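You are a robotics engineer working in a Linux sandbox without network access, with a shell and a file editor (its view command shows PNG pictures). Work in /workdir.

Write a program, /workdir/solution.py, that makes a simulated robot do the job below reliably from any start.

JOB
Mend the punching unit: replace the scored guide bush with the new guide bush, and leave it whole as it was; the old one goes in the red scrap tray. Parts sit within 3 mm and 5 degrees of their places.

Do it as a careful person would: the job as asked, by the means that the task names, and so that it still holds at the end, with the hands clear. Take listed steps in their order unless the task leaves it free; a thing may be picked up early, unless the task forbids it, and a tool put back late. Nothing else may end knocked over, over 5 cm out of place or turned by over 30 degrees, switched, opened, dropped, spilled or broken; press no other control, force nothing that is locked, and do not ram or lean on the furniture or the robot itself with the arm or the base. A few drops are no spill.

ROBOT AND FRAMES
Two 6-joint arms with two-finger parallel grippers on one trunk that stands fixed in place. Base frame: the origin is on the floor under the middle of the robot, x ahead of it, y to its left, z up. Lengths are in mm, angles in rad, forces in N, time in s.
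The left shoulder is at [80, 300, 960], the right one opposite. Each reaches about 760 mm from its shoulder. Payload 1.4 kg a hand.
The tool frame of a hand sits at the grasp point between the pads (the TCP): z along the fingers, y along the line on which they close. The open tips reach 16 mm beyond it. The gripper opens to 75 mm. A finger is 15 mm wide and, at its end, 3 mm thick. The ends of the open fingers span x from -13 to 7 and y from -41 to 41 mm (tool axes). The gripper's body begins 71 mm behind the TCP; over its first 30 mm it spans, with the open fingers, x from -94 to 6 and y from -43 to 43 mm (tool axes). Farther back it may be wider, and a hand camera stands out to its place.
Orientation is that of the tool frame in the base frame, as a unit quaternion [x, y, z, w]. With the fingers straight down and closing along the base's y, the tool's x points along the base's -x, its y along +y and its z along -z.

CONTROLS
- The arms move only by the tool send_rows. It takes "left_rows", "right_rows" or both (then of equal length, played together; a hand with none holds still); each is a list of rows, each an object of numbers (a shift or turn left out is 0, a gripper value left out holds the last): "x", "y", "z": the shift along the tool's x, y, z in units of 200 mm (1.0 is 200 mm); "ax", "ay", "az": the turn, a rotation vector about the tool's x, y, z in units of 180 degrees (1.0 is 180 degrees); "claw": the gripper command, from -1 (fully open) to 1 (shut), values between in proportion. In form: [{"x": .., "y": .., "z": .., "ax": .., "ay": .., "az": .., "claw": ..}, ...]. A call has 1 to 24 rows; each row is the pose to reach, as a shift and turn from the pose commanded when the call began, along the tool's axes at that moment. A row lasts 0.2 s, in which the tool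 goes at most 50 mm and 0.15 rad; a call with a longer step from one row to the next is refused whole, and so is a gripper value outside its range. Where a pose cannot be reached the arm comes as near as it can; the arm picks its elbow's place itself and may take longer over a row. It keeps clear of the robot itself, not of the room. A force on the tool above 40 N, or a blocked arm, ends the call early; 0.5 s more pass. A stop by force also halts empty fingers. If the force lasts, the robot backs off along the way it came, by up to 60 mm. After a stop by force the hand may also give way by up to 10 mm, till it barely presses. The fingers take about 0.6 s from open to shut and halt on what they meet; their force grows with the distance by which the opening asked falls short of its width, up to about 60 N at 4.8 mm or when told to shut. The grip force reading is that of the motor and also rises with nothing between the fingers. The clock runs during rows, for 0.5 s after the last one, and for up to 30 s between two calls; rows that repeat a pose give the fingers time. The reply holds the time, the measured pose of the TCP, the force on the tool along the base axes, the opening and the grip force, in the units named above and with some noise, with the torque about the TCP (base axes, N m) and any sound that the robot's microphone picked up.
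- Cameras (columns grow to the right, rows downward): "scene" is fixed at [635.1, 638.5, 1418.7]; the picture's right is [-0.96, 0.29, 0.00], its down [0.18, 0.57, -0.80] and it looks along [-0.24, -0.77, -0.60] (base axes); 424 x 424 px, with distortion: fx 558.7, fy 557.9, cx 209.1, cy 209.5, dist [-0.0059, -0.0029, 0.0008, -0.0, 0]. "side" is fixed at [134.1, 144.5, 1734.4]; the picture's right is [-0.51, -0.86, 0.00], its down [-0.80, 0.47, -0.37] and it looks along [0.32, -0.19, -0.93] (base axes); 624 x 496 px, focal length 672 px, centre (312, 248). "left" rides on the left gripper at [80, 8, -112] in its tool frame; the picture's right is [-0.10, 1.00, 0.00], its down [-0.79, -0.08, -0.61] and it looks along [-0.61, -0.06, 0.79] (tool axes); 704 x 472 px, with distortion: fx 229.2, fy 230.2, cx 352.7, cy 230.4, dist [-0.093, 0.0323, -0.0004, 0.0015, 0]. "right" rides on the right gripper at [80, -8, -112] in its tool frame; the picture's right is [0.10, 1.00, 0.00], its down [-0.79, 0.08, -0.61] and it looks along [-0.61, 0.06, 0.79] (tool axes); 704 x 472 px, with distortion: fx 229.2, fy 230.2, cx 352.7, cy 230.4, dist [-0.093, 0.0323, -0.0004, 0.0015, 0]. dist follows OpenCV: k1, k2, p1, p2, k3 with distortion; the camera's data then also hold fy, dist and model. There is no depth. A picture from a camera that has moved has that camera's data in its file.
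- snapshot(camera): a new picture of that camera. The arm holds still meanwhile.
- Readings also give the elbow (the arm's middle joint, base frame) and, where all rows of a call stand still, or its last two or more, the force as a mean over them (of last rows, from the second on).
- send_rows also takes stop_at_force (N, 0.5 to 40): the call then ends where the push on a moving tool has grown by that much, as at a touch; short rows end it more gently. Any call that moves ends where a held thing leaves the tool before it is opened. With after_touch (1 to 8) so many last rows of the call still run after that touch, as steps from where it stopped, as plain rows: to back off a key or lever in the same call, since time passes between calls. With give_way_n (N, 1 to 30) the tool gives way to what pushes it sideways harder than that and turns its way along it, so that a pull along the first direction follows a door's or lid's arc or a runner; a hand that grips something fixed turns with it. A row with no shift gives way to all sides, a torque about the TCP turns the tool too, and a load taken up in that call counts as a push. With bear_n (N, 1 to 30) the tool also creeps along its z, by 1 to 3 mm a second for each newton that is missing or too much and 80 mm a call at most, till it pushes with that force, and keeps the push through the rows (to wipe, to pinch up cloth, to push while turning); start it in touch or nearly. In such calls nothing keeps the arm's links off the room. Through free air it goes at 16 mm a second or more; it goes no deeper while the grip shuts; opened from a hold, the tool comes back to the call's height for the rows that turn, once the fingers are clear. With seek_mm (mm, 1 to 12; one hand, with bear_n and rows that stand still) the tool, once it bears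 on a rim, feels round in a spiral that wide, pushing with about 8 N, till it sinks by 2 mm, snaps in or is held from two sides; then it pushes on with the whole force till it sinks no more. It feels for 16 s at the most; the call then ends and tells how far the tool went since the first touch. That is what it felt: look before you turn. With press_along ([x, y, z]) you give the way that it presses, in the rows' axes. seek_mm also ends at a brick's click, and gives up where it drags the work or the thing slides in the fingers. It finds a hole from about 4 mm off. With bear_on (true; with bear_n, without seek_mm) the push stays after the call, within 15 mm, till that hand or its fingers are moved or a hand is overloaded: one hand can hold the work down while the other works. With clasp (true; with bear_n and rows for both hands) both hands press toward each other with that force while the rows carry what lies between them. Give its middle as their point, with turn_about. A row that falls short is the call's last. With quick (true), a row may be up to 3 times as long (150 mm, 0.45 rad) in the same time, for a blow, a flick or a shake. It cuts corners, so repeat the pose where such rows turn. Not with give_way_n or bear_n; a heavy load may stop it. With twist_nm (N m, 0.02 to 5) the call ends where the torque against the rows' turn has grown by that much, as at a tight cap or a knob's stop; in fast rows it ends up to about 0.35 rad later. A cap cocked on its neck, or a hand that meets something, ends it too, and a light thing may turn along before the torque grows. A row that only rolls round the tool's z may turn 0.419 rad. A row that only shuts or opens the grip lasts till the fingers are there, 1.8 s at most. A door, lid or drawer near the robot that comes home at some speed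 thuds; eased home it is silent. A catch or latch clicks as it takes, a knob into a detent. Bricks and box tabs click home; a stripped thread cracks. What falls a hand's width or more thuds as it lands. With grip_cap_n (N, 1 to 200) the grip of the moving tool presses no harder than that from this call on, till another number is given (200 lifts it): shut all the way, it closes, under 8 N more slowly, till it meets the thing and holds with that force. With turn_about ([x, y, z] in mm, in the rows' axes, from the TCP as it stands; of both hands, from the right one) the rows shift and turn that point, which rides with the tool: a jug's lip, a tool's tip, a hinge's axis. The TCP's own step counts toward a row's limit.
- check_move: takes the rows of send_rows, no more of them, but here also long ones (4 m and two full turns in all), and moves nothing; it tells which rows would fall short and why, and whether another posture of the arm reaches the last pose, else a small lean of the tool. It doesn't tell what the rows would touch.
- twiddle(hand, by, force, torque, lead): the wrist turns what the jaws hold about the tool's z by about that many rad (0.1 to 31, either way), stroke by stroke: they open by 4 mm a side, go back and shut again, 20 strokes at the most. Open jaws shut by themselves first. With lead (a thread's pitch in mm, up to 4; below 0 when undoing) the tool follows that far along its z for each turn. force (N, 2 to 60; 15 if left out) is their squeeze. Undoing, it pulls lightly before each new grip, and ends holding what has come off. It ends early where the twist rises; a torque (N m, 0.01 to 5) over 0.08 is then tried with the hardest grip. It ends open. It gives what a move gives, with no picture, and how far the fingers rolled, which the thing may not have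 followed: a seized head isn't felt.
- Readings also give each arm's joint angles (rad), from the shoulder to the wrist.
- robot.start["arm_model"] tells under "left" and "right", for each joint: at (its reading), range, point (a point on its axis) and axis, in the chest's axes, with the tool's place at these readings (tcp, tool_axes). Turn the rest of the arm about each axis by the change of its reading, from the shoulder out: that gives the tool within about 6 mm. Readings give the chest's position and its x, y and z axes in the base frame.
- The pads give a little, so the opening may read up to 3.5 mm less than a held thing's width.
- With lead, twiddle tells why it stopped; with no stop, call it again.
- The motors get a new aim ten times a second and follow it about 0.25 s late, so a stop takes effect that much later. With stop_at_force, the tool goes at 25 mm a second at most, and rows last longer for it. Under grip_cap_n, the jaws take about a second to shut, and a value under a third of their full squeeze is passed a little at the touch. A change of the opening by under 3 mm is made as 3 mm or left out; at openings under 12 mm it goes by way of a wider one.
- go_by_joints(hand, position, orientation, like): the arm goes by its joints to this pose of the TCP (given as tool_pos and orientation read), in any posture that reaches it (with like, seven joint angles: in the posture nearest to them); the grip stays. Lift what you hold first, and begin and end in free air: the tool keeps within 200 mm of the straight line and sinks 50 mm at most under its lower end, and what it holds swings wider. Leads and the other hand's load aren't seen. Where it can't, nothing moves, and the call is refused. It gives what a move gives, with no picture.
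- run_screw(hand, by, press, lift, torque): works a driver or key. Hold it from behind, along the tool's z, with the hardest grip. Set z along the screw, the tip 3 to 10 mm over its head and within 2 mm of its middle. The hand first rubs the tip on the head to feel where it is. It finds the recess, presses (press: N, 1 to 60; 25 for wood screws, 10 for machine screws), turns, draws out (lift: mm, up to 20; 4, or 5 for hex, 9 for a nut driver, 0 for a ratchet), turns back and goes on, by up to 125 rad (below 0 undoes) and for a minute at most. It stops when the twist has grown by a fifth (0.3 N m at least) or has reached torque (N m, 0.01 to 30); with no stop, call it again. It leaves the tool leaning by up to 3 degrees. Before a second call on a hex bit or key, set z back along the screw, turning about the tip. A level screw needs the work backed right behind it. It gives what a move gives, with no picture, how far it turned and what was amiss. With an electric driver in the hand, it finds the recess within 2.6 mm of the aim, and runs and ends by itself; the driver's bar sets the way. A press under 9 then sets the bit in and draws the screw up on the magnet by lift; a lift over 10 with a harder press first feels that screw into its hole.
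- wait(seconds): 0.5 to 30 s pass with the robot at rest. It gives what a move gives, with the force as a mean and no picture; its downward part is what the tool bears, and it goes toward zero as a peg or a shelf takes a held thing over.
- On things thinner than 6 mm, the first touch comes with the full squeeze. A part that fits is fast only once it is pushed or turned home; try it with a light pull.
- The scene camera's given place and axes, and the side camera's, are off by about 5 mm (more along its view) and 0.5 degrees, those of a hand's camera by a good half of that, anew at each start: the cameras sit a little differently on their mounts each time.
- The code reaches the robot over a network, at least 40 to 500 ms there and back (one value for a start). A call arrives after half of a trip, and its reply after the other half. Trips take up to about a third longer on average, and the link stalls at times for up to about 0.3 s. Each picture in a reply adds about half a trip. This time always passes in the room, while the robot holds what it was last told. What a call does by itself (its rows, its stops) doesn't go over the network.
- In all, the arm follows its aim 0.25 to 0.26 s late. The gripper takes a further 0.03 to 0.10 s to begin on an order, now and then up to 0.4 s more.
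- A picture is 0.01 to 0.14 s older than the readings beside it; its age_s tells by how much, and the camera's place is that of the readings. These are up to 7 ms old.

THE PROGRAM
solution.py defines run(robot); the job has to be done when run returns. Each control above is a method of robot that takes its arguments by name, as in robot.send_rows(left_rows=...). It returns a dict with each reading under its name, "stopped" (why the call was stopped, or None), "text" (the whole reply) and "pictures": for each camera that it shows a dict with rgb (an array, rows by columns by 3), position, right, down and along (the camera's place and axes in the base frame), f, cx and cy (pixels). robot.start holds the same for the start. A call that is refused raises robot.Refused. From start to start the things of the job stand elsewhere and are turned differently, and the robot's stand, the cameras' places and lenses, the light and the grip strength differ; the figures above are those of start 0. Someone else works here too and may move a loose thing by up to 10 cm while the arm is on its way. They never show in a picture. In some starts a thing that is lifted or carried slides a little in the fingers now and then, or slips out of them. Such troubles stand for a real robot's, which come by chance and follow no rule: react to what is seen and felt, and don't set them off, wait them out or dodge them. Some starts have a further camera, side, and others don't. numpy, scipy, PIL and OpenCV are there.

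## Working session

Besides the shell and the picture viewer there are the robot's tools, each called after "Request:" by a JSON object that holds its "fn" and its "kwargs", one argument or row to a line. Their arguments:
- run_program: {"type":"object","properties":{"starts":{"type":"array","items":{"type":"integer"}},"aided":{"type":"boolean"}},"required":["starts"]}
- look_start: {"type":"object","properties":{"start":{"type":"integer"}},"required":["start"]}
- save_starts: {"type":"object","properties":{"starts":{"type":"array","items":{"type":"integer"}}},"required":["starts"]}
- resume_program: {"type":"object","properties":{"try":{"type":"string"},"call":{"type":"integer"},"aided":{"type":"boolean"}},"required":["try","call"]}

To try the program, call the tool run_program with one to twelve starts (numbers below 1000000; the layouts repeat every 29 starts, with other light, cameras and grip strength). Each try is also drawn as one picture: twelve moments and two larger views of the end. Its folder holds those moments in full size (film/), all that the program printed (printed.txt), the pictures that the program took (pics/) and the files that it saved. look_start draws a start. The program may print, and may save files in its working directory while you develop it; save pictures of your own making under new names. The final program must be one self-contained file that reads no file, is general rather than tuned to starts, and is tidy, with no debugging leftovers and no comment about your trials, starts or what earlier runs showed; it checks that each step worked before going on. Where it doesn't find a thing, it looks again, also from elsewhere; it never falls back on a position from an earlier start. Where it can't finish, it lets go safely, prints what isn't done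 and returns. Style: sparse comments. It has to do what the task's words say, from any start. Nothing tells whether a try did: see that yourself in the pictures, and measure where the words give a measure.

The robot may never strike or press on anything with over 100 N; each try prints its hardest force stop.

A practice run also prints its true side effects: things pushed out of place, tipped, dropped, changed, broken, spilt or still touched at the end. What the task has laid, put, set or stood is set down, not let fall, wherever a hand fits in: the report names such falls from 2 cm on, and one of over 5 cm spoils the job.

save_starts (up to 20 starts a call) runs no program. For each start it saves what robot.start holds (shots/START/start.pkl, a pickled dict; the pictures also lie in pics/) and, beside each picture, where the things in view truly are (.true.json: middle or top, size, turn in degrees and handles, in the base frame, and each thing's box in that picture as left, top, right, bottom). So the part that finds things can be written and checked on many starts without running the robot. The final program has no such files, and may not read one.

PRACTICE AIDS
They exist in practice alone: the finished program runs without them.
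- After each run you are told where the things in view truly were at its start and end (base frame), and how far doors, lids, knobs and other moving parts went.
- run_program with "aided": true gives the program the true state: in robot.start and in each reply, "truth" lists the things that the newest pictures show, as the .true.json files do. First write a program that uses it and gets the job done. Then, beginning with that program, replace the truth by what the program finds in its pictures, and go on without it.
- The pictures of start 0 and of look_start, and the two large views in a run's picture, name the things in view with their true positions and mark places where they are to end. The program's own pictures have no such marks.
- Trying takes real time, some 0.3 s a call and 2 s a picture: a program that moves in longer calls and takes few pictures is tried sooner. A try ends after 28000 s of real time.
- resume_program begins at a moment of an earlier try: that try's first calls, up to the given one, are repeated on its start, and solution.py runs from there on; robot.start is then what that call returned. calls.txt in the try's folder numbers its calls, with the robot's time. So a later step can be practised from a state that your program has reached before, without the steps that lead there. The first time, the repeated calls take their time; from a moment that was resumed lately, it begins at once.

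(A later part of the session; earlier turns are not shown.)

```bash
cd /workdir; sed -n 72,96p dev/p2_shapes.py; cat dev/p3_hand.py
```

```text
        out[:, 9:12] = np.where(out[:, 9:12], hue, GREY)
        P = out[:, :3]
        return out[~self.hides(eye, P, -0.3) & ~self.hides(2 * P - eye, P, -0.3) & (np.abs(out[:, 3:6] @ unit(eye)) < 0.87)]


class Box:
    """An upright box standing on z = 0, with further marks on its top."""

    def __init__(self, x, y, high, colour=ANY, top=()):
        self.hull = np.array([(x[0], y[0], 0), (x[1], y[1], high)], float)
        self.high, self.colour, self.top = high, colour, list(top)

    def hides(self, eye, P, grow=-0.1):
        return behind_box(eye, P, self.hull[0] - grow, self.hull[1] + grow)

    def aside(self, P, R):
        d = np.maximum(self.hull[0] - P @ R, P @ R - self.hull[1])[..., :2]
        return norm(np.maximum(d, 0)) + np.minimum(d.max(-1), 0)

    def outline(self, eye):
        (x0, y0, _), (x1, y1, h) = self.hull
        ring = [vec(x0, y0, 0), vec(x1, y0, 0), vec(x1, y1, 0), vec(x0, y1, 0)]
        sides = [(a, b, np.cross(Z, unit(b - a))) for a, b in zip(ring, ring[1:] + ring[:1])]
        facing = [(eye - a) @ inward < 0 for a, _, inward in sides]
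        out = list(self.top)


LOG = []  #D
# For each joint: the lag from friction, the least step it makes (rad), and its stiffness (N mm / rad).
PLAY = vec(3, 15, 11, 11, 5, 6) / 1000
COARSE = vec(0, 6, 0, 0, 6, 10) / 1000
STIFF = vec(80, 80, 80, 10, 10, 10) * 1000


def hand_points(gap):
    """Points on the outside of fingers, gripper and camera, in the tool frame."""
    rings = ((16, -4, 3), (6, -13, 5), (-4, -20, 6), (-14, -27, 8), (-25, -34, 13), (-37, -48, 18), (-48, -62, 22), (-60, -78, 22))
    points = [(x, s * (gap / 2 + u), z) for z, front, wide in rings for s in (-1, 1)
              for x, u in ((7, 0), (7, wide), (front, 0), (front, wide), (front / 2, wide))]
    points += [(x, y, z) for x in (7, -25, -60, -94) for y in (-45, -20, 0, 20, 45) for z in (-71, -101)]
    points += [(x, y, z) for x, z in ((35, -100), (62, -95), (85, -88), (103, -103), (105, -125)) for y in (-28, -10, 10, 28)]
    return np.array(points, float)


def behind_hand(eye, P, gap):
    hidden = behind_box(eye, P, vec(-94, -60, -101), vec(10, 60, -58))
    for s in (-1, 1):
        for front, wide, back, tip in ((-8, 6, -14, 16), (-20, 9, -14, 4), (-36, 15, -30, -10), (-62, 22, -60, -24)):
            y = sorted((s * (gap / 2 - 1), s * (gap / 2 + wide)))
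            hidden |= behind_box(eye, P, vec(front, y[0], back), vec(8, y[1], tip))
    return hidden


def between(start, end, step):
    """Poses on the straight way to end."""
    (p0, R0), (p1, R1) = start, end
    twist = rotvec(R1 @ R0.T)
    n = int(max(norm(p1 - p0) / step, norm(twist) / 0.09)) + 1
    return [(p0 + (p1 - p0) * k / n, rot(twist * k / n) @ R0) for k in range(1, n + 1)]


class Hand:
    """One arm. Its readings are tied to the world by an error (shift, turn) and the unit's place (yaw, origin)."""

    def __init__(self, robot, side, things):
        self.robot, self.side, self.things = robot, side, things
        self.arm = Arm(robot.start["arm_model"][side], vec(*robot.start["chest position"]))
        self.shoulder = self.arm.points[0]
        self.take(robot.start)
        self.aim, self.goal, self.lead, self.trim = self.q, self.q, np.zeros(6), np.zeros(6)
        self.state, self.doubt, self.last_look, self.held = np.zeros(10), None, (self.p, self.R), None
        pic = Picture(robot.start["pictures"][side])
        self.cam_R, self.cam_t = self.R.T @ pic.R, self.R.T @ (pic.t - self.p)
        self.mount, self.mount_looks = Fit(I3, np.zeros(3), np.zeros(6), spread(3.5, 0.3), 0, 0), 0
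        self.calibrate(pic)

    def calibrate(self, pic):
        """Finds how the camera sits on its mount from the open fingers in its picture."""
        pic.R, pic.t = self.cam_R, self.cam_t
        edges, start, reaches = finger_outline(74.85), None, (2, 2)
        if not self.mount_looks:
            light = cv2.GaussianBlur(np.log(pic.img.mean(2) + 10), (0, 0), 1)
            _, _, n = normals(pic, edges, I3, np.zeros(3))
            shifts = np.mgrid[-10:11:2, -10:11, -9:10:3].reshape(3, -1).T
            uv = pic.project(edges[:, :3] + shifts[:, None])
            best = (sample(light, uv - 2 * n) - sample(light, uv + 2 * n)).mean(1).argmax()
            start, reaches = np.r_[shifts[best], 0.0, 0.0, 0.0], (4, 2, 2)
        fit = fit_pose(pic, lambda eye: edges, self.mount.R, self.mount.p, self.mount.cov, None, None, reaches, start)
        if fit.share > 0.7:
            self.mount, self.mount_looks = fit, self.mount_looks + 1
        LOG.append(('mount', self.side, fit.p, rotvec(fit.R), fit.share))  #D

    def take(self, reply):
        self.reply = reply  #D
        self.p = vec(*reply[self.side + "_tool_pos"])
        self.R = Rotation.from_quat(reply[self.side + "_orientation"]).as_matrix()
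        self.q = self.arm.inverse(self.p, self.R, vec(*reply[self.side + "_joint angles"])[self.arm.keep])[0]
        self.gap = reply[self.side + "_finger_gap"]

    def settle(self, place):
        """Starts afresh from a rough place of the unit; what stands beside it stays where it was."""
        W = turn(-place[0])
        for thing in self.things:
            if thing.p is not None and thing is not self.held and FRAME.aside(thing.p, I3) > 0:
                p = W @ (turn(self.state[6]) @ thing.p + self.state[7:] - place[1:])
                thing.R, thing.p = W @ turn(self.state[6]) @ thing.R, vec(*p[:2], thing.p[2])
        self.state = np.r_[np.zeros(6), place]
        self.doubt = np.diag(np.r_[[8.0] * 3, rad([3, 3, 3, 5]), 35, 35, 8] ** 2)

    def swing(self, p):
        return turn(bearing(p - self.shoulder))

    def to_world(self, p, R, state=None):
        e = self.state if state is None else state
        A, W = self.swing(p), turn(-e[6])
        return W @ (p + A @ e[:3] - e[7:]), W @ rot(A @ e[3:6]) @ R

    def to_read(self, p, R):
        e = self.state
        true = turn(e[6]) @ p + e[7:]
        A = self.swing(true - self.swing(true) @ e[:3])
        return true - A @ e[:3], rot(-A @ e[3:6]) @ turn(e[6]) @ R

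    def pose(self):
        return self.to_world(self.p, self.R)

    def outward(self, p):
        return (p - turn(-self.state[6]) @ (self.shoulder - self.state[7:])) * (1, 1, 0)

    def heading(self, p):
        return bearing(self.outward(p))

    def reaches(self, p, R):
        q, miss = self.arm.inverse(*self.to_read(p, R), self.q)
        return miss < 1 and q[1] > -0.55 and q[2] > 0.8 and min((q - self.arm.limits[:, 0]).min(), (self.arm.limits[:, 1] - q).min()) > 0.07

    def eased(self, p, R):
        """The orientation nearest to R, leaning along the arm, in which p can be reached."""
        across = turn(self.heading(p)) @ -Y
        for a in sorted(range(-21, 43, 3), key=abs):
            if self.reaches(p, rot(across * rad(a)) @ R):
                return rot(across * rad(a)) @ R
        raise Missed("a place is out of the arm's reach")

    def send(self, aims, gap=None):
        """Plays the joints' aims. False if the arm was stopped or fell short."""
        fine = []
        for a, b in zip([self.aim] + aims, aims):
            (p0, R0, _), (p1, R1, _) = self.arm.forward(a), self.arm.forward(b)
            n = int(max(norm(p1 - p0) / 36, norm(rotvec(R1 @ R0.T)) / 0.12)) + 1
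            fine += [a + (b - a) * k / n for k in range(1, n + 1)]
        for i in range(0, len(fine), 24):
            p0, R0, _ = self.arm.forward(self.aim)
            rows = []
            for self.aim in fine[i:i + 24]:
                p, R, _ = self.arm.forward(self.aim)
                rows.append(dict(zip(("x", "y", "z", "ax", "ay", "az"), np.r_[(p - p0) @ R0 / 200, rotvec(R0.T @ R) / np.pi].tolist())))
                if gap is not None:
                    rows[-1]["claw"] = float(1 - gap / 37.5)
            reply = self.robot.send_rows(**{self.side + "_rows": rows})
            self.take(reply)
            LOG.append(('send', self.side, reply, p, R, self.pose(), {}, len(rows), self.trim.copy()))  #D
            stopped = reply["stopped"] or "out of reach" in reply["text"]
            if stopped:
                self.aim = self.goal = self.q
            if self.held and self.gap < self.held.width - 5:
                part = self.held
                part.p, self.held = self.foot(), None
                LOG.append(('drop', part.name, part.p))  #D
                self.jaws(part.width + 20)
                raise Astray(f"the {part.name} slipped out of the fingers")
            if stopped:
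                return False
        return True

    def jaws(self, gap):
        return self.send([self.aim] * 3, gap)

    def lever(self, q):
        """How the joints move the held part's foot, or else the TCP."""
        _, R, J = self.arm.forward(q)
        return J[:3] + np.cross(J[3:].T, R @ self.held.in_p if self.held else np.zeros(3)).T

    def follow(self, poses, gap=None, gain=0.5):
        """Goes through poses, leading each joint by its friction; gain is the share of the miss that later aims make up for."""
        aims = []
        for pose in poses:
            q = self.arm.inverse(*self.to_read(*pose), self.goal)[0]
            self.lead, self.goal = np.clip(self.lead + 3 * (q - self.goal), -PLAY, PLAY), q
            aims.append(q + self.lead + self.trim)
        if not self.send(aims, gap):
            return False
        if norm(self.planned()[0] - self.pose()[0]) > 30:
            self.goal = self.q
            self.send([self.q])
            raise Missed("the hand was held off by something")
        # Base, elbow and wrist pitch stand in for the other joints, which would jump over small misses.
        miss, J = self.goal - self.q, self.lever(self.q)
        small = np.clip(miss, -COARSE, COARSE)
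        miss[[0, 2, 3]] += np.linalg.lstsq(J[:, [0, 2, 3]], J @ small, rcond=0.03)[0]
        self.trim = np.clip(self.trim + gain * (miss - small), -0.035, 0.035)
        return True

    def planned(self):
        return self.to_world(*self.arm.forward(self.goal)[:2])

    def move(self, p, R, step=4.0, gain=0.5):
        return self.follow(between(self.planned(), (p, R), step), gain=gain)

    def descend(self, p, R):
        """Comes down in short steps until the hand is truly at p's height."""
        for height in (6, 4, 2, 0.5, -1, -2.5, -4):
            if self.pose()[0][2] > p[2] + 1 and self.planned()[0][2] > p[2] + height:
                self.move(p + height * Z, R)

    def bear(self, p, R, force, rows=4):
        """Aims beyond a pose by so much that the soft joints push with this force there."""
        self.goal = self.arm.inverse(*self.to_read(p, R), self.goal)[0]
        way = np.linalg.solve(self.arm.forward(self.goal)[2], np.r_[Z * np.sign(force[2]), 0, 0, 0])
        self.lead = np.clip(10 * way, -PLAY, PLAY) * (0, 1, 1, 0, 0, 0)
        aim = self.goal + self.lead + self.trim + self.lever(self.goal).T @ turn(self.state[6]) @ force / STIFF
        return self.send([self.aim + (aim - self.aim) * k / rows for k in range(1, rows + 1)])

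    def relax(self):
        self.bear(*self.pose(), np.zeros(3), 2)

    def foot(self):
        p, R = self.pose()
        return p + R @ self.held.in_p

    def upright_pitch(self):
        return np.arctan2(-self.held.in_R[0, 2], -self.held.in_R[2, 2])

    def carry_pose(self, base, heading):
        """The pose in which the held part stands upright at base."""
        R = lean(heading, self.upright_pitch())
        R = rot(np.cross(R @ self.held.in_R[:, 2], Z)) @ R
        return base - R @ self.held.in_p, R

    def floor(self, p, R, margin):
        """The lowest height of the TCP over p at which hand and load stay clear of everything."""
        P = hand_points(self.gap)
        if self.held:
            P = np.vstack([P, self.held.shape.hull @ self.held.in_R.T + self.held.in_p])
        P = P @ R.T + p * (1, 1, 0)
        heights = [-P[:, 2].min()]
        for thing in self.things:
            if thing is not self.held and thing.p is not None:
                heights += list(thing.top() - P[thing.aside(P) < margin, 2])
        return max(heights) + margin

    def path(self, *stops):
        """Poses through the stops, raised over everything in the way."""
        margin = 18 + min(10 * norm(rotvec(stops[-1][1] @ stops[0][1].T)) ** 2, 20)
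        poses = [stops[0]] + [pose for pair in zip(stops, stops[1:]) for pose in between(*pair, 20)]
        floors = np.array([self.floor(*pose, margin) for pose in poses])
        z = np.array([max(floors[max(k - 2, 0):k + 3].max(), p[2]) for k, (p, _) in enumerate(poses)])
        z = np.minimum(np.maximum.accumulate(z), np.maximum.accumulate(z[::-1])[::-1])
        return [(vec(*p[:2], h), R) for (p, R), h in zip(poses + poses[-1:], np.r_[z, max(floors[-1], poses[-1][0][2])])]

    def low_path(self, start, end):
        """The way on which the held part hangs least high over the bench: straight, or round the near side."""
        def exposure(poses):
            feet = np.array([p + R @ self.held.in_p for p, R in poses])
            return norm(np.diff(feet, axis=0)) @ (feet[1:, 2] + 20)

        best = self.path(start, end)
        (p0, R0), (p1, R1) = start, end
        for share, x in product((0.15, 0.5, 0.85), (-66, -90)):
            via = vec(x, p0[1] + share * (p1[1] - p0[1]), min(p0[2], p1[2])), rot(share * rotvec(R1 @ R0.T)) @ R0
            poses = self.path(start, via, end)
            if exposure(poses) < 0.9 * exposure(best) and all(self.reaches(*pose) for pose in poses[1:-2]):
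                best = poses
        return best

    def travel(self, p, R, gap=None):
        """Goes to p, or to the lowest clear place above it."""
        for _ in range(2):
            poses = (self.low_path if self.held else self.path)(self.pose(), (p, R))
            if poses[0][0][2] > self.pose()[0][2] + 6:
                self.rise(poses[0][0][2] - self.pose()[0][2])
            poses = [(a, self.eased(a, A)) for a, A in poses[1:]]
            if self.follow([pose for pair in zip([self.pose()] + poses, poses) for pose in between(*pair, 12 if self.held else 30)], gap):
                return
            self.rise(40)
        raise Missed("the arm was stopped on its way")

    def rise(self, height):
        p, R = self.pose()
        with suppress(Missed):
            R = self.eased(p + height * Z, R)
        self.move(p + height * Z, R, 8)

    def stand_by(self, swing, pitch):
        """Goes up and back to a post before the shoulder, turned outward by swing."""
        swing *= np.sign(self.shoulder[1])
        post = self.shoulder * (1, 1, 0) + turn(swing) @ vec(230, 0, 1050), lean(swing, pitch)
        up = vec(*self.p[:2], max(self.p[2], 1020)), self.R
        poses = between((self.p, self.R), up, 30) + between(up, post, 30)
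        self.follow([self.to_world(*pose) for pose in poses], None if self.held else 75)

    def hider(self, pic, but=None):
        def hidden(P):
            out = behind_hand(pic.eye, (P - pic.tcp) @ pic.axes, self.gap)
            for thing in self.things:
                if thing is not but and thing.p is not None:
                    out |= thing.hides(pic.t, P)
            return out
        return hidden

    def place(self, pic, state):
        pic.tcp, pic.axes = self.to_world(*pic.read, state)
        pic.R, pic.t = pic.axes @ pic.tilt, pic.tcp + pic.axes @ pic.eye
        if self.held:
            self.held.R, self.held.p = pic.axes @ self.held.in_R, pic.tcp + pic.axes @ self.held.in_p
        return pic.tcp, pic.axes

    def snapshot(self):
        raw = self.robot.snapshot(camera=self.side)
        pic = Picture(raw["pictures"][self.side])
        pic.raw = raw  #D
        R = pic.R @ self.cam_R.T
        pic.read = pic.t - R @ self.cam_t, R
        if self.gap > 74 and self.mount_looks < 5:
            self.calibrate(pic)
        pic.tilt, pic.eye = self.mount.R.T @ self.cam_R, self.mount.R.T @ (self.cam_t - self.mount.p)
        self.place(pic, self.state)
        return pic

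    def look(self):
        """A picture, placed in the world by the frame's edges in it."""
        pic = self.snapshot()
        (p0, R0), self.last_look = self.last_look, pic.read
        moved = norm(pic.read[0] - p0) + 250 * norm(rotvec(pic.read[1] @ R0.T)) ** 2
        self.doubt += np.diag(np.r_[[1.2 + 0.02 * moved] * 3, rad([0.15 + 0.004 * moved] * 3), 0.001, 0.1, 0.1, 0] ** 2)
        steps = np.diag([1e-2] * 3 + [1e-4] * 4 + [1e-2] * 3)
        near = [self.place(pic, self.state + h) for h in steps]
        tcp, axes = self.place(pic, self.state)
        H = -np.column_stack([np.r_[a - tcp, rotvec(A @ axes.T)] / h.sum() for (a, A), h in zip(near, steps)])
        cov, hidden = H @ self.doubt @ H.T, self.hider(pic, self.things[0])
        fit = fit_pose(pic, frame_outline, I3, np.zeros(3), cov, tcp, hidden, (7, 4, 2, 2))
        if fit.share < 0.88:
            for R, p in seek_frame(pic, hidden):
                start = np.r_[p - tcp + R @ tcp, rotvec(R)]
                other = fit_pose(pic, frame_outline, I3, np.zeros(3), cov, tcp, hidden, (8, 5, 3, 2, 2), start)
                fit = other if other.count > fit.count else fit
        surprise = fit.x @ np.linalg.solve(cov, fit.x)
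        pic.placed = fit.share > (0.62 if surprise < 50 else 0.76) and fit.count > 30
        if pic.placed:
            gain = self.doubt @ H.T @ np.linalg.inv(cov)
            true_p, true_R = tcp - fit.R.T @ fit.x[:3], fit.R.T @ axes
            for _ in range(3):
                a, A = self.place(pic, self.state)
                self.state = self.state - gain @ np.r_[true_p - a, rotvec(true_R @ A.T)]
            self.doubt = self.doubt - gain @ (cov - fit.cov) @ gain.T
        self.place(pic, self.state)
        self.note(pic, next(f for f in (sys._getframe(i).f_code.co_name for i in range(1, 7)) if f not in ('look', 'watch', 'view', '<genexpr>')), fit); pic.log['surprise'] = surprise  #D
        return pic

    def note(self, pic, tag, fit=None):  #D
        pic.log = dict(R=pic.R, t=pic.t, tcp=pic.tcp, axes=pic.axes, share=fit.share if fit else 0, count=fit.count if fit else 0, state=self.state.copy(), p=pic.read[0], Rr=pic.read[1], gap=self.gap, eye=pic.eye, tilt=pic.tilt, side=self.side, things={t.name: (t.R, t.p) for t in self.things}, steps={t.name: t.shape.steps for t in self.things[3:]}, held=self.held and self.held.name, notes=[])  #D
        LOG.append(('look', tag, pic.raw, self.reply, pic.log))  #D
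```

```bash
cd /workdir; sed -n 1,400p dev/p4_job.py
```

```text
SEAT, SPIGOT, BORE, MOUTH = vec(0, 0, 44), vec(0, 0, 92), vec(0, 0, 46), vec(0, 0, 99)
# Places to put a part aside: on the frame, or on the bench before it.
SITES = [vec(0, y, TOP) for y in (105, 118, 80, 55)] + [vec(-80, y, 0) for y in (60, 0, 120)]
CLEARING = vec(-56, -15, 0)
OUTLOOKS = [vec(x, y, 0) for x, y in ((0, 0), (30, -150), (0, 150), (110, 50), (-80, -60), (0, -230), (0, 300))]
AREAS = [vec(x, y, 0) for x, y in ((-40, 50), (-20, -150), (-20, 230), (90, 50))]
# Where the pads meet the waist of a part that lies.
PAD = vec(-1, 0, 7)
WRIST = np.array([45 * R[0] + vec(x, 0, z) for x, z in ((-40, -166), (0, -240)) for R in yaws(45)])
# With the fingers pitched up farther than this, the camera looks over the frame.
STEEP = rad(62)
COMPASS = np.column_stack([R[0] for R in yaws(15)])


def grip_pose(shape, base, heading, pitch):
    R = lean(heading, pitch)
    x = 1 + 4 * np.sin(pitch)
    return base + Z * (shape.level + (7 - x) * np.sin(pitch)) - R @ vec(x, 0, 16), R


def in_unit(part):
    return part.upright() and norm(part.p[:2]) < 3


def is_aside(part):
    return part.upright() and norm(part.p[:2]) > 45


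def is_home(part):
    return norm(part.p - part.home) < 0.1


def before_nose(p):
    """Whether p is on the bench so near the frame's nose that the fingers can't get round a collar there."""
    return p[2] < 5 and abs(p[0]) < HALF + 20 and NOSE - 45 < p[1] < NOSE


class Finder:
    """Keeps track of where everything is."""

    def __init__(self, robot):
        self.frame, self.block, self.tray = Thing("frame", FRAME), Thing("tool block", BLOCK), Thing("scrap tray", TRAY)
        self.old, self.new = Thing("scored bush", OLD_BUSH, SEAT, DARK), Thing("new bush", NEW_BUSH, SEAT, YELLOW)
        self.spring, self.punch = Thing("spring", SPRING, SPIGOT, RED), Thing("punch", PUNCH, BORE, DARK + GREY)
        # The collar has a place of its own only while it is off the punch.
        self.collar = Thing("collar", RING, SPIGOT + SPRING.high * Z, GREY)
        self.things = [self.frame, self.block, self.tray, self.old, self.new, self.spring, self.punch, self.collar]
        self.frame.p, self.old.p, self.spring.p, self.punch.p = np.zeros(3), SEAT, SPIGOT, BORE
        self.hands = [Hand(robot, side, self.things) for side in ("left", "right")]
        # After a failure, grips are chosen with more caution and varied by chance.
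        self.hand, self.failures, self.chance = None, 0, np.random.default_rng(0)
        robot.job = self  #D

    def others(self, part):
        return [thing for thing in self.things if thing is not part and thing.p is not None]

    def ground(self, P, part, margin=0):
        """The height of whatever lies under each point, the part itself left out."""
        return np.max([(thing.aside(P) < margin) * (TRAY_FLOOR if thing is self.tray else thing.top())
                       for thing in self.others(part)], 0)

    def find_unit(self):
        for pitch, swing in ((25, 0), (40, 0), (25, 25), (25, -25), (10, 0)):
            sightings = []
            for hand in [self.hand] if self.hand else self.hands:
                hand.stand_by(rad(swing), rad(pitch))
            for hand in [self.hand] if self.hand else self.hands:
                pic = hand.snapshot()
                hand.place(pic, np.zeros(10))
                hand.note(pic, 'lookout')  #D
                fit = seek_unit(pic, lambda P: behind_hand(pic.eye, (P - pic.tcp) @ pic.axes, hand.gap))
                if fit:
                    middle = pic.on_level(pic.project(fit.p + fit.R @ (60 * Z)), BENCH + 60)[0]
                    sightings.append((fit.count * fit.share, bearing(fit.R[:, 0]), *middle[:2], BENCH))
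            if sightings:
                place = vec(*max(sightings)[1:])
                self.hand = self.hand or min(self.hands, key=lambda hand: norm(hand.shoulder - place[1:]))
                self.hand.settle(place)
                return
        raise Trouble("the punching unit was not found")

    def view(self, target, short=140, height=290, swing=0):
        hand = self.hand
        heading = hand.heading(target) + rad(swing)
        short = min(short, norm(hand.outward(target)) - 200)
        hand.travel(target * (1, 1, 0) + turn(heading) @ vec(-short, 0, height), lean(heading, rad(15)))
        return hand.look()

    def look(self):
        """A look; if the frame should be in sight and isn't, it is sought from higher up and then all over the bench."""
        hand = self.hand
        pic = hand.look()
        if not pic.placed and self.frame.aside(pic.tcp) < 25 and pitch_of(pic.axes) < STEEP:
            pose = hand.planned()
            if not self.view(np.zeros(3)).placed:
                self.find_unit()
                self.view(np.zeros(3))
            hand.travel(*pose)
            pic = hand.look()
        return pic

    def spot(self, thing, pic, reach=15, centre=None):
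        fit = seek(pic, thing, thing.p if centre is None else centre, reach, self.hand.hider(pic, thing))
        if fit:
            thing.R, thing.p = fit.R, fit.p
        return fit is not None

    def find(self, *things):
        """Looks from one place after another until all these things are seen standing on the bench."""
        targets, missing = [thing.p for thing in things if thing.p is not None], list(things)
        for target in targets + OUTLOOKS:
            with suppress(Missed):
                pic = self.view(target)
                if pic.placed:
                    missing = [thing for thing in missing if not self.spot(thing, pic, 320, vec(0, 120 if thing is self.tray else -40, 0))]
            if not missing:
                return
        raise Trouble("not found: " + ", ".join(thing.name for thing in missing))

    def sees(self, part, pic):
        """Whether the part is about where it was, as far as the picture can tell."""
        hand, hidden = self.hand, self.hand.hider(pic, part)
        if in_unit(part):
            return pic.placed
        if pic.placed:
            return self.spot(part, pic, 15 if part.p[2] < 1 else 6) or hidden(part.hull()).mean() > 0.6
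        # With the frame out of sight, the part's size tells how high the hand is.
        fit = seek(pic, part, part.p, 15, hidden, 5)
        if fit:
            pic.log['notes'].append(('height', round(fit.share, 2), fit.p - part.p))  #D
            hand.state[2] -= 0.7 * (fit.p[2] - part.p[2]) * (abs(fit.p[2] - part.p[2]) > 2.5)
            hand.place(pic, hand.state)
        return self.spot(part, pic)

    def head_lift(self, pic):
        """How far the punch's head stands above its collar."""
        punch = self.punch
        return slid(pic, HEAD, punch.R, punch.p + 90 * punch.R[:, 2], (-2, 22))

    def check(self, part):
        """Makes sure that the part has stayed as it was left."""
        pic = self.hand.look()
        if in_unit(part):
            there = abs(self.head_lift(pic) if part is self.punch else slid(pic, part.shape, I3, part.p, (-8, 20), self.hand.hider(pic, part))) < 2.5
        else:
            there = self.spot(part, pic, 6)
        if not there:
            raise Astray(f"the {part.name} has not stayed in its place")

    def views(self, target, part):
        for swing, short in ((0, 40), (-55, 40), (55, 40), (25, 110), (-25, 110), (-85, 70), (85, 70)):
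            with suppress(Missed):
                pic = self.view(target, short, 190, swing)
                if pic.placed:
                    yield pic, self.hand.hider(pic, part)

    def search(self, part, shape):
        """(R, p, views) for a part that fell or was moved, however it lies. Each area is looked at from three sides."""
        holes, most, place = part.home + np.arange(0, 56, 2)[:, None] * Z, 1.18, None
        for target in [part.waist() * (1, 1, 0)] + AREAS:
            views = list(islice(self.views(target, part), 3)) if most < 1.4 else []
            if views:
                merit, R, p = seek_fallen(views, shape, part.hue, target, lambda P: self.ground(P, part, -2), holes)
                if part is self.punch and seek_collar(views, R, p) is not None:
                    merit += 0.2
                if merit > most:
                    most, place = merit, (R, p, views)
        if place is None:
            raise Trouble(f"the {part.name} was not found again")
        return place

    def recover(self, part):
        if part is self.punch:
            self.recover_punch()
            LOG.append(('found', part.name, part.p - (85 - 5) * Z * (part.shape.waist == 5), part.R[:, 2], part.shape.waist))  #D
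            return
        R, p, views = self.search(part, part.whole)
        if part is self.spring:
            # Its ends look alike; what topples points away from where it stood.
            away = unit((p + 17 * R[:, 2] - part.waist()) * (1, 1, 0))
            if R[:, 2] @ (part.R[:, 2] + away / 2 + 2 * abs(R[2, 2]) * Z) < 0:
                R, p = R @ rot(X * np.pi), p + SPRING.high * R[:, 2]
        if R[2, 2] > 0.99:
            pic, R, level = views[-1][0], I3, self.ground(p, part, -2)
            if norm(p - part.home) < 3:
                p = part.home
            elif norm(p[:2]) > 10 and abs(p[2] - level) < 9:
                p = pic.on_level(pic.project(p), level)[0]
        part.R, part.p = R, p
        LOG.append(('found', part.name, p, R[:, 2], part.shape.waist))  #D

    def recover_punch(self):
        punch, collar = self.punch, self.collar
        last, collar.p = punch.p if collar.p is None else collar.p, None
        punch.R, punch.p, views = self.search(punch, BARE_PUNCH)
        offset, level = seek_collar(views, punch.R, punch.p), self.ground(punch.p, punch, -2)
        seat = punch.p + (level - punch.p[2]) * punch.R[:, 2]
        punch.shape = punch.whole = BARE_PUNCH if offset is None or punch.upright() and before_nose(seat) else PUNCH
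        if not punch.upright():
            punch.shape = BARE_PUNCH if offset is None else punch_shape(offset)
            if punch.waist()[2] < punch.shape.radius + 8:
                pic, waist = views[-1][0], punch.waist()
                punch.p = punch.p + pic.on_level(pic.project(waist), punch.shape.radius)[0] - waist
        elif punch.whole is PUNCH and norm(punch.p - BORE) < 4:
            punch.R, punch.p = I3, BORE
        elif punch.whole is PUNCH:
            punch.shape, punch.R, punch.p = COLLAR if level > punch.p[2] + 15 else FLAT_COLLAR, I3, vec(*seat[:2], level)
        if offset is None:
            collar.p = last
            self.recover(collar)
        elif punch.whole is BARE_PUNCH:
            collar.p = seat * (1, 1, 0)


class Grip:
    """A way to take a part: across its axis at a distance from its foot, or else by its two ends."""

    def __init__(self, part, heading, pitch, at=None, width=None):
        self.part, self.heading, self.pitch = part, heading, pitch
        self.at, self.width = at or part.shape.waist, width or 2 * part.shape.radius
        self.by_ends = width == part.shape.high
        self.opening = self.width + (22 if part.upright() else 16)

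    def pose(self):
        part = self.part
        if part.upright():
            return grip_pose(part.shape, part.base(), self.heading, self.pitch)
        way = np.cross(part.R[:, 2], Z) if self.by_ends else part.R[:, 2]
        R = lean(bearing(way * (way @ turn(self.heading)[:, 0])), self.pitch)
        return part.p + self.at * part.R[:, 2] - R @ PAD, R


class Handler(Finder):
    """Grips, carries and sets down the parts."""

    def overhang(self, P):
        """How far the points stand out beyond the arm and the things on the bench, where there may be a wall."""
        free = [(thing.hull() @ COMPASS).max(0) + (65 if thing.home is None else 15) for thing in self.others(None)]
        free.append(100 - self.hand.outward(np.zeros(3)) @ COMPASS)
        return max(0, ((P @ COMPASS).max(0) - np.max(free, 0)).max())

    def strain(self, part, p, R, lift, opening):
        """The cost of a pose for the open hand: little room round it, or no reach there or higher up."""
        if not (self.hand.reaches(p, R) and self.hand.reaches(p + lift * Z, R)):
            return 1000
        P = hand_points(opening) @ R.T + p
        low = P[:, 2].min()
        room = min([15, low + 10] + [thing.gap_to(P).min() for thing in self.others(part) if thing.top() > low + 1])
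        blind = unit(vec(0, 40, 50) - p - R @ self.hand.cam_t) @ R @ self.hand.cam_R[:, 2] < 0.5
        caution = 0.03 * self.overhang(np.vstack([P, WRIST @ R.T + p])) ** 2 + 15 * blind + self.chance.uniform(0, 12)
        return 0.3 * (15 - room) ** 2 + 20 * max(0, 1 - room) + self.failures * caution

    def unseen(self, part, P, p, R):
        """The share of the part's points that other things hide from the hand in this pose."""
        return np.any([thing.hides(p + R @ self.hand.cam_t + 10 * Z, P) for thing in self.others(part)], 0).mean()

    def best_way(self, part, shape, base, lift, pitch):
        """(cost, heading) for holding the part upright at base."""
        ways = []
        for swing in range(-60, 61, 15):
            heading = self.hand.heading(base) + rad(swing)
            p, R = grip_pose(shape, base, heading, pitch)
            edges = shape.rims[::6, :3] + base
            hidden = self.unseen(part, edges[edges[:, 2] > p[2] - 45], p, R)
            ways.append((self.strain(part, p, R, lift, 2 * shape.radius + 22) + 0.15 * abs(swing) + 25 * hidden, heading))
        return min(ways)

    def free_sites(self, part, radius):
        return [site for site in SITES if self.ground(site, part, radius + 4) < site[2] + 1]

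    def free_site(self, part):
        return (self.free_sites(part, part.shape.radius) + SITES)[0]

    def close_in(self, grip):
        """Brings the open fingers down round the part, by sight. A miss that repeats is allowed for."""
        hand, part, axes = self.hand, grip.part, turn(grip.heading)
        miss, drift, held_up = Z, np.zeros(3), 0
        for k in range(5):
            R = grip.pose()[1]
            if miss[2] > 0 or norm(miss[:2] / (2.2, 2.8)) > 1:
                hand.move(grip.pose()[0] + drift + 14 * Z, R)
                if not self.sees(part, hand.look()):
                    raise Astray(f"the {part.name} is not where it was")
                hand.move(grip.pose()[0] + drift + 9 * Z, R)
            hand.descend(grip.pose()[0] + drift, R)
            pic = hand.look()
            self.sees(part, pic)
            miss = (grip.pose()[0] - pic.tcp) @ axes
            LOG.append(('miss', part.name, k, miss))  #D
            held_up += miss[2] < -7
            if held_up > 1 or norm(miss / ((2.4, 3, 2.2) if part.upright() else (3, 4, 4))) < 1:
                break
            if k:
                drift = np.clip(drift + 0.7 * axes @ miss, (-5, -5, 0), (5, 5, 0))
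        if norm(miss / ((3.5, 4, 3) if part.upright() else (6, 6, 7))) > 1:
            raise Missed(f"the fingers did not get round the {part.name}")

    def grasp(self, grip):
        hand, part, planned = self.hand, grip.part, grip.part.p
        hand.travel(*grip.pose(), grip.opening)
        if not self.sees(part, self.look()):
            raise Astray(f"the {part.name} is not where it was")
        if norm(part.p - planned) > 12:
            raise Missed(f"the {part.name} has moved")
        self.close_in(grip)
        hand.jaws(0)
        if abs(hand.gap + 1 - grip.width) > 2.5:
            hand.jaws(grip.opening)
            raise Astray(f"the {part.name} could not be gripped")
        # The jaws centre the part and square it up.
        pic = hand.look()
        middle, axis = (part.p + grip.at * part.R[:, 2] - pic.tcp) @ pic.axes * (1, 0, 1), part.R[:, 2] @ pic.axes
        part.in_R = rot(-X * np.pi / 2 * np.sign(axis[1]) if grip.by_ends else Y * np.arctan2(axis[0], axis[2]))
        part.in_p = middle - (part.whole.waist - part.shape.waist + grip.at) * part.in_R[:, 2]
        part.shape, part.width, hand.held = part.whole, hand.gap, part
        hand.place(pic, hand.state)

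    def pick(self, part, goal, lift, liked):
        """Grips a standing part with a lean that also suits the goal."""
        if self.hand.held:
            return
        plans = []
        # Only a steep grip keeps the gripper clear of a punch that stands full height in its collar.
        for pitch in rad((45, 48) if part.shape is FLAT_COLLAR else np.arange(10, 46, 4)):
            cost, heading = self.best_way(part, part.shape, part.base(), lift, pitch)
            cost += self.best_way(part, part.whole, goal, lift if goal[2] > 10 or part is self.punch else 5, pitch)[0]
            plans.append((cost + 0.4 * abs(np.degrees(pitch) - liked), heading, pitch))
        LOG.append(('plan', part.name, min(plans)))  #D
        self.grasp(Grip(part, *min(plans)[1:]))

    def way_to(self, base, lift):
        part = self.hand.held
        return self.best_way(part, part.shape, base, lift, self.hand.upright_pitch())[1]

    def watch(self):
        """A look that also finds how the held part sits in the fingers."""
        hand, part = self.hand, self.hand.held
        pic = self.look() if hand.foot()[2] > self.ground(hand.foot(), part) + 15 else hand.look()
        hidden = hand.hider(pic, part)
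        fit = fit_pose(pic, part.shape.outline, part.R, part.p, spread((2, 2, 0.1), (0.5, 0.5, 0.01)), None, hidden)
        pic.log['notes'].append(('held', round(fit.share, 2), fit.count, (fit.p - part.p).round(1), np.degrees(fit.x[3:]).round(1)))  #D
        fit.R = part.R
        if fit.share < 0.66 or norm(fit.p - part.p) > 2.4:
            other = seek_slid(pic, part, hidden)
            pic.log['notes'].append(('slid', round(other.share, 2), other.count, (other.p - part.p).round(1), np.degrees(rotvec(other.R @ part.R.T)).round(1)))  #D
            fit = other if other.share > fit.share - 0.02 else fit
        if fit.share > 0.6:
            part.in_R, part.in_p = pic.axes.T @ fit.R, pic.axes.T @ (fit.p - pic.tcp)
            hand.place(pic, hand.state)
        return pic

    def carry(self, base, heading, gain=0.5):
        hand = self.hand
        R = hand.eased(*hand.carry_pose(base, heading))
        hand.move(base - R @ hand.held.in_p, R, gain=gain)

    def lift(self):
        """Draws the held part straight up until it is clear of what it stood in."""
        hand = self.hand
        base, heading = hand.foot(), heading_of(hand.planned()[1])
        height = max(self.ground(base, hand.held, 8) + 17, base[2] + 5)
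        for z in np.linspace(base[2], height, int((height - base[2]) / 30) + 2)[1:]:
            self.carry(vec(*base[:2], z), heading)
        self.watch()

    def bring(self, base, heading, holder=None):
        """Carries the part to 12 mm above base, which is given from the holder's place if there is one."""
        hand = self.hand
        for _ in range(3):
            hand.travel(*hand.carry_pose(base + (holder.p if holder else 0), heading))
            pic = self.watch()
            if holder and not self.spot(holder, pic):
                self.find(holder)
                continue
            goal = base + (holder.p if holder else 0)
            self.carry(goal + 16 * Z, heading)
            self.carry(goal + 12 * Z, heading)
            return goal
        raise Trouble(f"the {holder.name} was lost from sight")

    def set_down(self, p, R):
        """Lowers the hand to about this pose, until the part bears on what is under it, and lets go."""
        hand = self.hand
        hand.move(p + 4 * Z, R)
        for _ in range(8):
            z = hand.pose()[0][2]
            hand.bear(vec(*p[:2], z), R, -2.2 * Z, 3)
            if hand.pose()[0][2] > z - 0.8 and z < p[2] + 3:
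                break
        self.release()

    def stand(self, base, heading):
        part = self.hand.held
        self.set_down(*self.hand.carry_pose(base, heading))
        part.R, part.p = I3, vec(*part.p[:2], base[2])

    def release(self):
        hand, part = self.hand, self.hand.held
```

```bash
cd /workdir; sed -n 401,760p dev/p4_job.py
```

```text
        hand.look()
        hand.relax()
        hand.held = None
        hand.jaws(min(part.width + 23, 75))

    def put_aside(self, site):
        heading = self.way_to(site, 40)
        self.stand(self.bring(site, heading), heading)

    def park(self, part, site):
        self.pick(part, site, 35, 20)
        self.lift()
        self.put_aside(site)

    def fallen_grips(self, part):
        """Yields the grips on a part that lies or leans, each with a cost and the way (1, -1 or 0) that its axis runs."""
        shape, axis = part.shape, part.R[:, 2]
        for way, pitch in product((1, -1), rad(np.arange(-45, 64, 6))):
            heading, cost = bearing(way * axis), 40 * (pitch - 0.25) ** 2
            yield Grip(part, heading, pitch), cost, way
            if part.home is SEAT and lean(heading, pitch)[:, 2] @ axis > 0.2:
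                yield Grip(part, heading, pitch, 10, 24), cost + 20, way
            if part is not self.punch and abs(axis[2]) < 0.25:
                yield Grip(part, heading + np.pi / 2, pitch, shape.high / 2, shape.high), cost + 30, 0

    def prospect(self, part, site, towards):
        """What it would cost to stand the part up if it lay at the site with this bearing in degrees."""
        grips = ((0, -27), (0, -9), (180, 51))[:1 if part is self.punch else 3]
        turns = [lean(rad(towards + back), rad(pitch)) for back, pitch in grips]
        return min([300] + [self.strain(part, site + part.shape.radius * Z - R @ PAD, R, 30, 52) for R in turns])

    def pick_fallen(self, part, ends):
        """Grips a fallen part so that the hand can put it at one of the ends (site, tilt, cost); gives that site and the tool's axes."""
        hand, plans = self.hand, []
        prospect = cache(lambda site, towards: self.prospect(part, vec(*site), towards))
        for grip, first, way in self.fallen_grips(part):
            first += self.strain(part, *grip.pose(), 30, grip.opening) + 60 * self.unseen(part, part.hull(), *grip.pose())
            swung = (grip.heading - hand.heading(part.p) + np.pi) % (2 * np.pi) - np.pi
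            for (site, tilt, cost), swing in product(ends, rad(np.arange(-105, 106, 15))):
                end, heading = grip.pitch + way * (np.arccos(part.R[2, 2]) - tilt), hand.heading(site) + swing
                # A hanging punch can only be seen, and so be threaded, with the camera under the hand and above the tip.
                suits = way > 0 and end < STEEP if part is self.punch and not tilt else way or tilt == part.whole.lying
                if suits and first < 1000 and -1.1 < end < 1.6 and abs(swing - swung) < 2.6:
                    towards = round(np.degrees(bearing(part.R[:, 2]) + heading - grip.heading) / 15) * 15 % 360
                    cost += prospect(tuple(site), towards) if tilt > 1 and part is not self.old else 8 * abs(swing)
                    plans.append((first + cost + 12 * end ** 2 + 5 * abs(swing - swung), grip, site, tilt, lean(heading, end)))
        best = 900, None
        for cost, grip, site, tilt, R in sorted(plans, key=lambda plan: plan[0]):
            if cost < best[0]:
                at = part.whole.waist - part.shape.waist + grip.at
                p = site + Z * ((at * Z - part.whole.hull) @ rot(Y * tilt)[2]).max() - R @ PAD
                cost += self.strain(part, p, R, 105 if part is self.punch and not tilt else 30, grip.opening)
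                best = (cost, (grip, site, R)) if cost < best[0] else best
        if best[1] is None:
            raise Trouble(f"the {part.name} lies where it can't be gripped")
        grip, site, R = best[1]
        LOG.append(('turn', part.name, round(best[0]), grip.at, grip.width, round(np.degrees(grip.heading - hand.heading(part.p))), round(np.degrees(grip.pitch)), site, round(np.degrees(bearing(np.cross(R[:, 1], Z)) - hand.heading(site))), round(np.degrees(np.arctan2(-R[2, 0], -R[2, 2])))))  #D
        self.grasp(grip)
        return site, R

    def lay(self, site, R):
        """Sets the held part down over the site with the tool turned to R, and sees how it has come to rest."""
        hand, part = self.hand, self.hand.held

        def pose():
            hull = (part.shape.hull @ part.in_R.T + part.in_p) @ R.T
            return site - vec(*hull.mean(0)[:2], hull[:, 2].min()), R

        if pitch_of(R) > STEEP:
            with suppress(Missed):
                hand.travel(pose()[0] - 45 * turn(heading_of(R)) @ X, lean(heading_of(R), STEEP - 0.1))
                hand.look()
        hand.travel(*pose())
        self.watch()
        hand.move(pose()[0] + 12 * Z, R)
        hand.look()
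        self.set_down(*pose())
        hand.rise(part.shape.high)
        self.recover(part)


class Job(Handler):
    def __init__(self, robot):
        super().__init__(robot)
        self.steps = {"take out the punch and its collar": (self.punch, self.park_punch, self.is_parked),
                      "take off the spring": (self.spring, self.park_spring, is_aside),
                      "put the scored bush in the scrap tray": (self.old, self.scrap_old, self.is_scrapped),
                      "fit the new bush": (self.new, self.fit_new, is_home),
                      "put back the spring": (self.spring, self.refit_spring, is_home),
                      "put back the punch and its collar": (self.punch, self.refit_punch, is_home)}

    def is_parked(self, punch):
        safe = punch.shape is COLLAR or punch.whole is PUNCH and not punch.upright()
        return safe and self.frame.aside(punch.waist()) > 30

    def is_scrapped(self, part):
        return self.tray.aside(part.waist()) < -8 and part.waist()[2] < 55

    def rub(self, mouth, heading, depth, firming):
        """Slides the part lightly to and fro on the rim, along the jaws' line where the grip is stiff, until it is in by depth."""
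        hand, axes = self.hand, turn(heading)
        self.carry(mouth + 6 * Z, heading)
        self.watch()
        for height in (4, 2, 0):
            self.carry(mouth + height * Z, heading, 0.5 if height else 0)
        hand.bear(*hand.carry_pose(mouth, heading), -1.8 * Z, 2)
        strokes, outward = {1: 1.5, -1: 1.5}, 0.0
        for k in range(44):
            out, _, z = (hand.foot() - mouth) @ axes
            LOG.append(('rub', k, (hand.foot() - mouth) @ axes))  #D
            if z < -depth or abs(out) > 7:
                break
            way, sunk = (-1) ** k, max(0, -z - depth + 2.2)
            lane = 0 if sunk else -(1.2 + k / 12) * np.sin(0.4 * k)
            outward = 0.7 * outward if sunk else np.clip(outward + 0.1 * (lane - out), -1.2, 1.2)
            force = axes @ vec(outward + 0.12 * lane, way * strokes[way], -1.8 - 0.8 * sunk - min(firming * k, 4))
            hand.bear(*hand.carry_pose(mouth + z * Z, heading), force)
            swing = way * (hand.foot() - mouth) @ axes[:, 1]
            strokes[way] = np.clip(strokes[way] + np.clip(0.16 * (4 - swing), -1, 0.5), 0.5, 3.5)
        return z < 1.8 - depth

    def wring(self, height, angle, pace, force, most):
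        """Twists the part to and fro in the seat under a growing pull or push until its foot is at this height."""
        hand, way = self.hand, np.sign(force)
        heading, force, heights = heading_of(hand.planned()[1]), abs(force), []
        for k in range(80):
            z = hand.foot()[2]
            LOG.append(('wring', k, hand.foot(), force))  #D
            heights.append(way * z)
            if way * (z - height) > 0 or k > 30 and heights[-1] < heights[-16] + 1:
                break
            hand.bear(*hand.carry_pose(z * Z, heading + rad(angle) * (-1) ** k), way * force * Z, 6)
            force = np.clip(force + np.clip(0.6 * (pace - way * (hand.foot()[2] - z)), -4, 1.5), 3, most)
            if k % 4 == 3:
                hand.look()
        return way * (z - height) > 0

    def insert(self, part, mouth, depth, firming):
        hand = self.hand
        self.pick(part, part.home, 50, 18)
        heading = self.way_to(part.home, 50)
        entered = in_unit(part) and part.p[2] < mouth[2] - depth
        # A steep grip gets one try; then the part is put aside, where it can be gripped better.
        for out in (0, -2, 2, -1) if hand.upright_pitch() < rad(31) else (0,):
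            if not entered:
                hand.relax()
                self.lift()
                self.bring(mouth, heading)
                entered = self.rub(mouth + turn(heading) @ X * out, heading, depth, firming)
        if not entered:
            hand.relax()
            self.lift()
            self.put_aside(self.free_site(part))
            raise Missed(f"the {part.name} would not go in")
        home = self.wring(part.home[2] + 1.5, 8, 3, -4, 24)
        hand.bear(*hand.carry_pose(part.home, heading), -14 * Z)
        self.release()
        part.R, part.p = I3, part.home
        if not home:
            raise Astray(f"the {part.name} would not go home")

    def thread(self, mouth, heading, holder=None):
        """Dips the hanging punch at one spot after another until its tip enters the hole."""
        hand, punch = self.hand, self.punch
        for k in range(4 if holder else 14):
            spot = mouth + turn(2.4 * k) @ X * 0.6 * np.sqrt(k)
            self.carry(spot + 8 * Z, heading, 0.25)
            self.carry(spot + 6 * Z, heading)
            pic = self.watch() if holder else hand.look()
            if holder and self.spot(holder, pic, 4):
                shift = (holder.p - mouth) * (1, 1, 0)
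                spot, mouth = spot + shift, mouth + shift
            for height in (4, 2, 0, -2, -7):
                self.carry(spot + height * Z, heading, 0.5 if height > 0 else 0)
            if punch.whole is BARE_PUNCH:
                if hand.foot()[2] < mouth[2] - 4:
                    return True
            elif self.tip_depth(mouth) > 1.8:
                self.carry(vec(*punch.p[:2], mouth[2] - 15), heading, 0)
                if self.tip_depth(mouth) > 6:
                    return True
            self.carry(spot + 12 * Z, heading, 0.25)
        return False

    def tip_depth(self, mouth):
        lift = self.head_lift(self.hand.look())
        return mouth[2] - self.punch.p[2] - lift

    def lower_collar(self, base, heading):
        hand = self.hand
        for z in np.linspace(hand.foot()[2], base[2] + 8, 4)[1:]:
            self.carry(vec(*base[:2], z), heading, 0.3)
        hand.look()
        self.stand(base, heading)

    def park_punch(self):
        punch, block = self.punch, self.block
        self.pick(punch, block.p - 50 * Z, 105, 20)
        self.lift()
        for _ in range(5):
            heading = self.way_to(block.p - 50 * Z, 105)
            if self.thread(self.bring(BLOCK.high * Z, heading, block), heading, block):
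                self.lower_collar(block.p - 50 * Z, heading)
                punch.shape, punch.p = COLLAR, block.p + BLOCK.high * Z
                return
        raise Trouble("the punch would not go into the tool block")

    def park_spring(self):
        self.park(self.spring, self.free_site(self.spring))

    def scrap_old(self):
        hand, old, tray = self.hand, self.old, self.tray
        inward = tray.R.T @ turn(hand.heading(tray.p)) @ -X
        spot = tray.R @ np.clip(60 * inward, (-30, -18, 0), (30, 18, 0)) + TRAY_FLOOR * Z
        self.pick(old, tray.p + spot, 60, 14)
        if in_unit(old) and not self.wring(TOP + 2, 19, 1.5, 5, 14):
            self.release()
            raise Astray("the scored bush would not come out")
        hand.relax()
        self.lift()
        heading = self.way_to(tray.p + spot, 5)
        self.stand(self.bring(spot, heading, tray), heading)

    def fit_new(self):
        self.insert(self.new, TOP * Z, 7, 0)

    def refit_spring(self):
        self.insert(self.spring, MOUTH, 4, 0.2)

    def refit_punch(self):
        self.pick(self.punch, BORE, 105, 20)
        self.lift()
        hand, heading, top = self.hand, self.way_to(BORE, 105), self.spring.top()
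        for _ in range(4):
            self.bring(top * Z, heading)
            self.watch()
            hand.descend(*hand.carry_pose((top + 2) * Z, heading))
            self.carry(MOUTH + 14 * Z, heading)
            if self.thread(MOUTH, heading):
                self.lower_collar(BORE, heading)
                self.punch.p = BORE
                return
            self.lift()
        raise Trouble("the punch would not go into the bush")

    def rejoin(self):
        """Puts the bare punch's tip in the collar, and draws the collar with it to where the fingers can get at it."""
        hand, punch, collar, new = self.hand, self.punch, self.collar, self.new
        route = [collar.p]
        if before_nose(collar.p):
            route += [vec(-50, collar.p[1], 0), CLEARING]
            if not hand.held and new.upright() and norm(new.p - CLEARING + 20 * X) < 65:
                self.park(new, max(self.free_sites(new, 18), key=lambda site: site[1] - site[2]))
        self.pick(punch, collar.p, 90, 20)
        heading = heading_of(hand.planned()[1])
        if norm(hand.foot() - collar.p) > 8:
            self.lift()
            heading = self.way_to(collar.p, 90)
            if not any(self.thread(self.bring(RING.high * Z, heading, collar), heading, collar) for _ in range(4)):
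                raise Trouble("the punch would not go into its collar")
        route[0], collar.p = collar.p, None
        for a, b in zip(route, route[1:]):
            for spot in np.linspace(a, b, int(norm(b - a) / 20) + 2):
                self.carry(spot + 3 * Z, heading)
                hand.look()
        self.stand(route[-1], heading)
        self.recover(punch)

    def raise_fallen(self, part):
        """Stands up a part that lies, or else lays it down where that can be done. The scored bush may lie in the tray."""
        shape = part.whole
        ends = [(site, shape.lying, 200) for site in self.free_sites(part, shape.high * 0.8) if site[2] == 0]
        if part is self.old:
            self.find(self.tray)
            ends = [(self.tray.p + TRAY_FLOOR * Z, tilt, cost) for tilt, cost in ((0, 0), (shape.lying, 0), (2, 60))]
        elif part is self.punch:
            ends.append((BORE if shape is PUNCH else self.collar.p, 0, 0))
        else:
            ends += [(site, rad(tilt), 2 * tilt) for site in self.free_sites(part, shape.radius) for tilt in (0, 8)]
        site, R = self.pick_fallen(part, ends)
        if part is self.punch and site is ends[-1][0]:
            self.hand.travel(*self.hand.carry_pose(part.p * (1, 1, 0), heading_of(R)))
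            self.watch()
        else:
            self.lay(site, R)

    def see_to(self, part, step, done):
        """Repeats a step, and finds and picks up the part if it went astray, until it is seen where it belongs."""
        for attempt in range(12):
            self.failures = min(attempt, 3)
            try:
                if part.upright() and part.whole is BARE_PUNCH:
                    self.rejoin()
                elif part.upright():
                    step()
                    self.check(part)
                elif self.hand.held:
                    self.lay(self.free_site(part), self.hand.planned()[1])
                else:
                    self.raise_fallen(part)
            except (Missed, Astray) as failure:
                LOG.append(('astray', str(failure)))  #D
                if isinstance(failure, Astray):
                    self.recover(part)
            if done(part) and not self.hand.held:
                return
        raise Trouble(f"the {part.name} could not be put in its place")

    def let_go(self):
        """Sets down what is still held and takes the hand clear."""
        hand = self.hand
        with suppress(Trouble):
            if hand and hand.held:
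                hand.relax()
                self.lift()
                part, hole = hand.held, self.block.p + self.block.R @ X * WIDE_HOLE
                self.put_aside(hole + Z * (-50 if part.whole is PUNCH else 6) if part is self.punch else self.free_site(part))
        with suppress(Trouble):
            if hand:
                hand.held = None
                hand.jaws(min(hand.gap + 20, 75))
                hand.rise(60)

    def work(self):
        self.find_unit()
        self.find(self.new, self.block, self.tray)
        for name, (part, step, done) in list(self.steps.items()):
            try:
                self.see_to(part, step, done)
                del self.steps[name]
            except Trouble as trouble:
                # The unit can still be mended if the scored bush is lost once it is out.
                if part is not self.old or in_unit(part):
                    raise
                print("Trouble:", trouble)
                self.let_go()
        self.view(np.zeros(3))


def run(robot):
    robot = Tape(robot)  #D
    job = Job(robot)
    try:
        job.work()
    except (Trouble, robot.Refused) as trouble:
        print("Trouble:", trouble)
        job.let_go()
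    finally:  #D
        pickle.dump(LOG, open('log.pkl', 'wb')); robot.save()  #D
    if job.steps:
        print("Not done:", "; ".join(job.steps))
```

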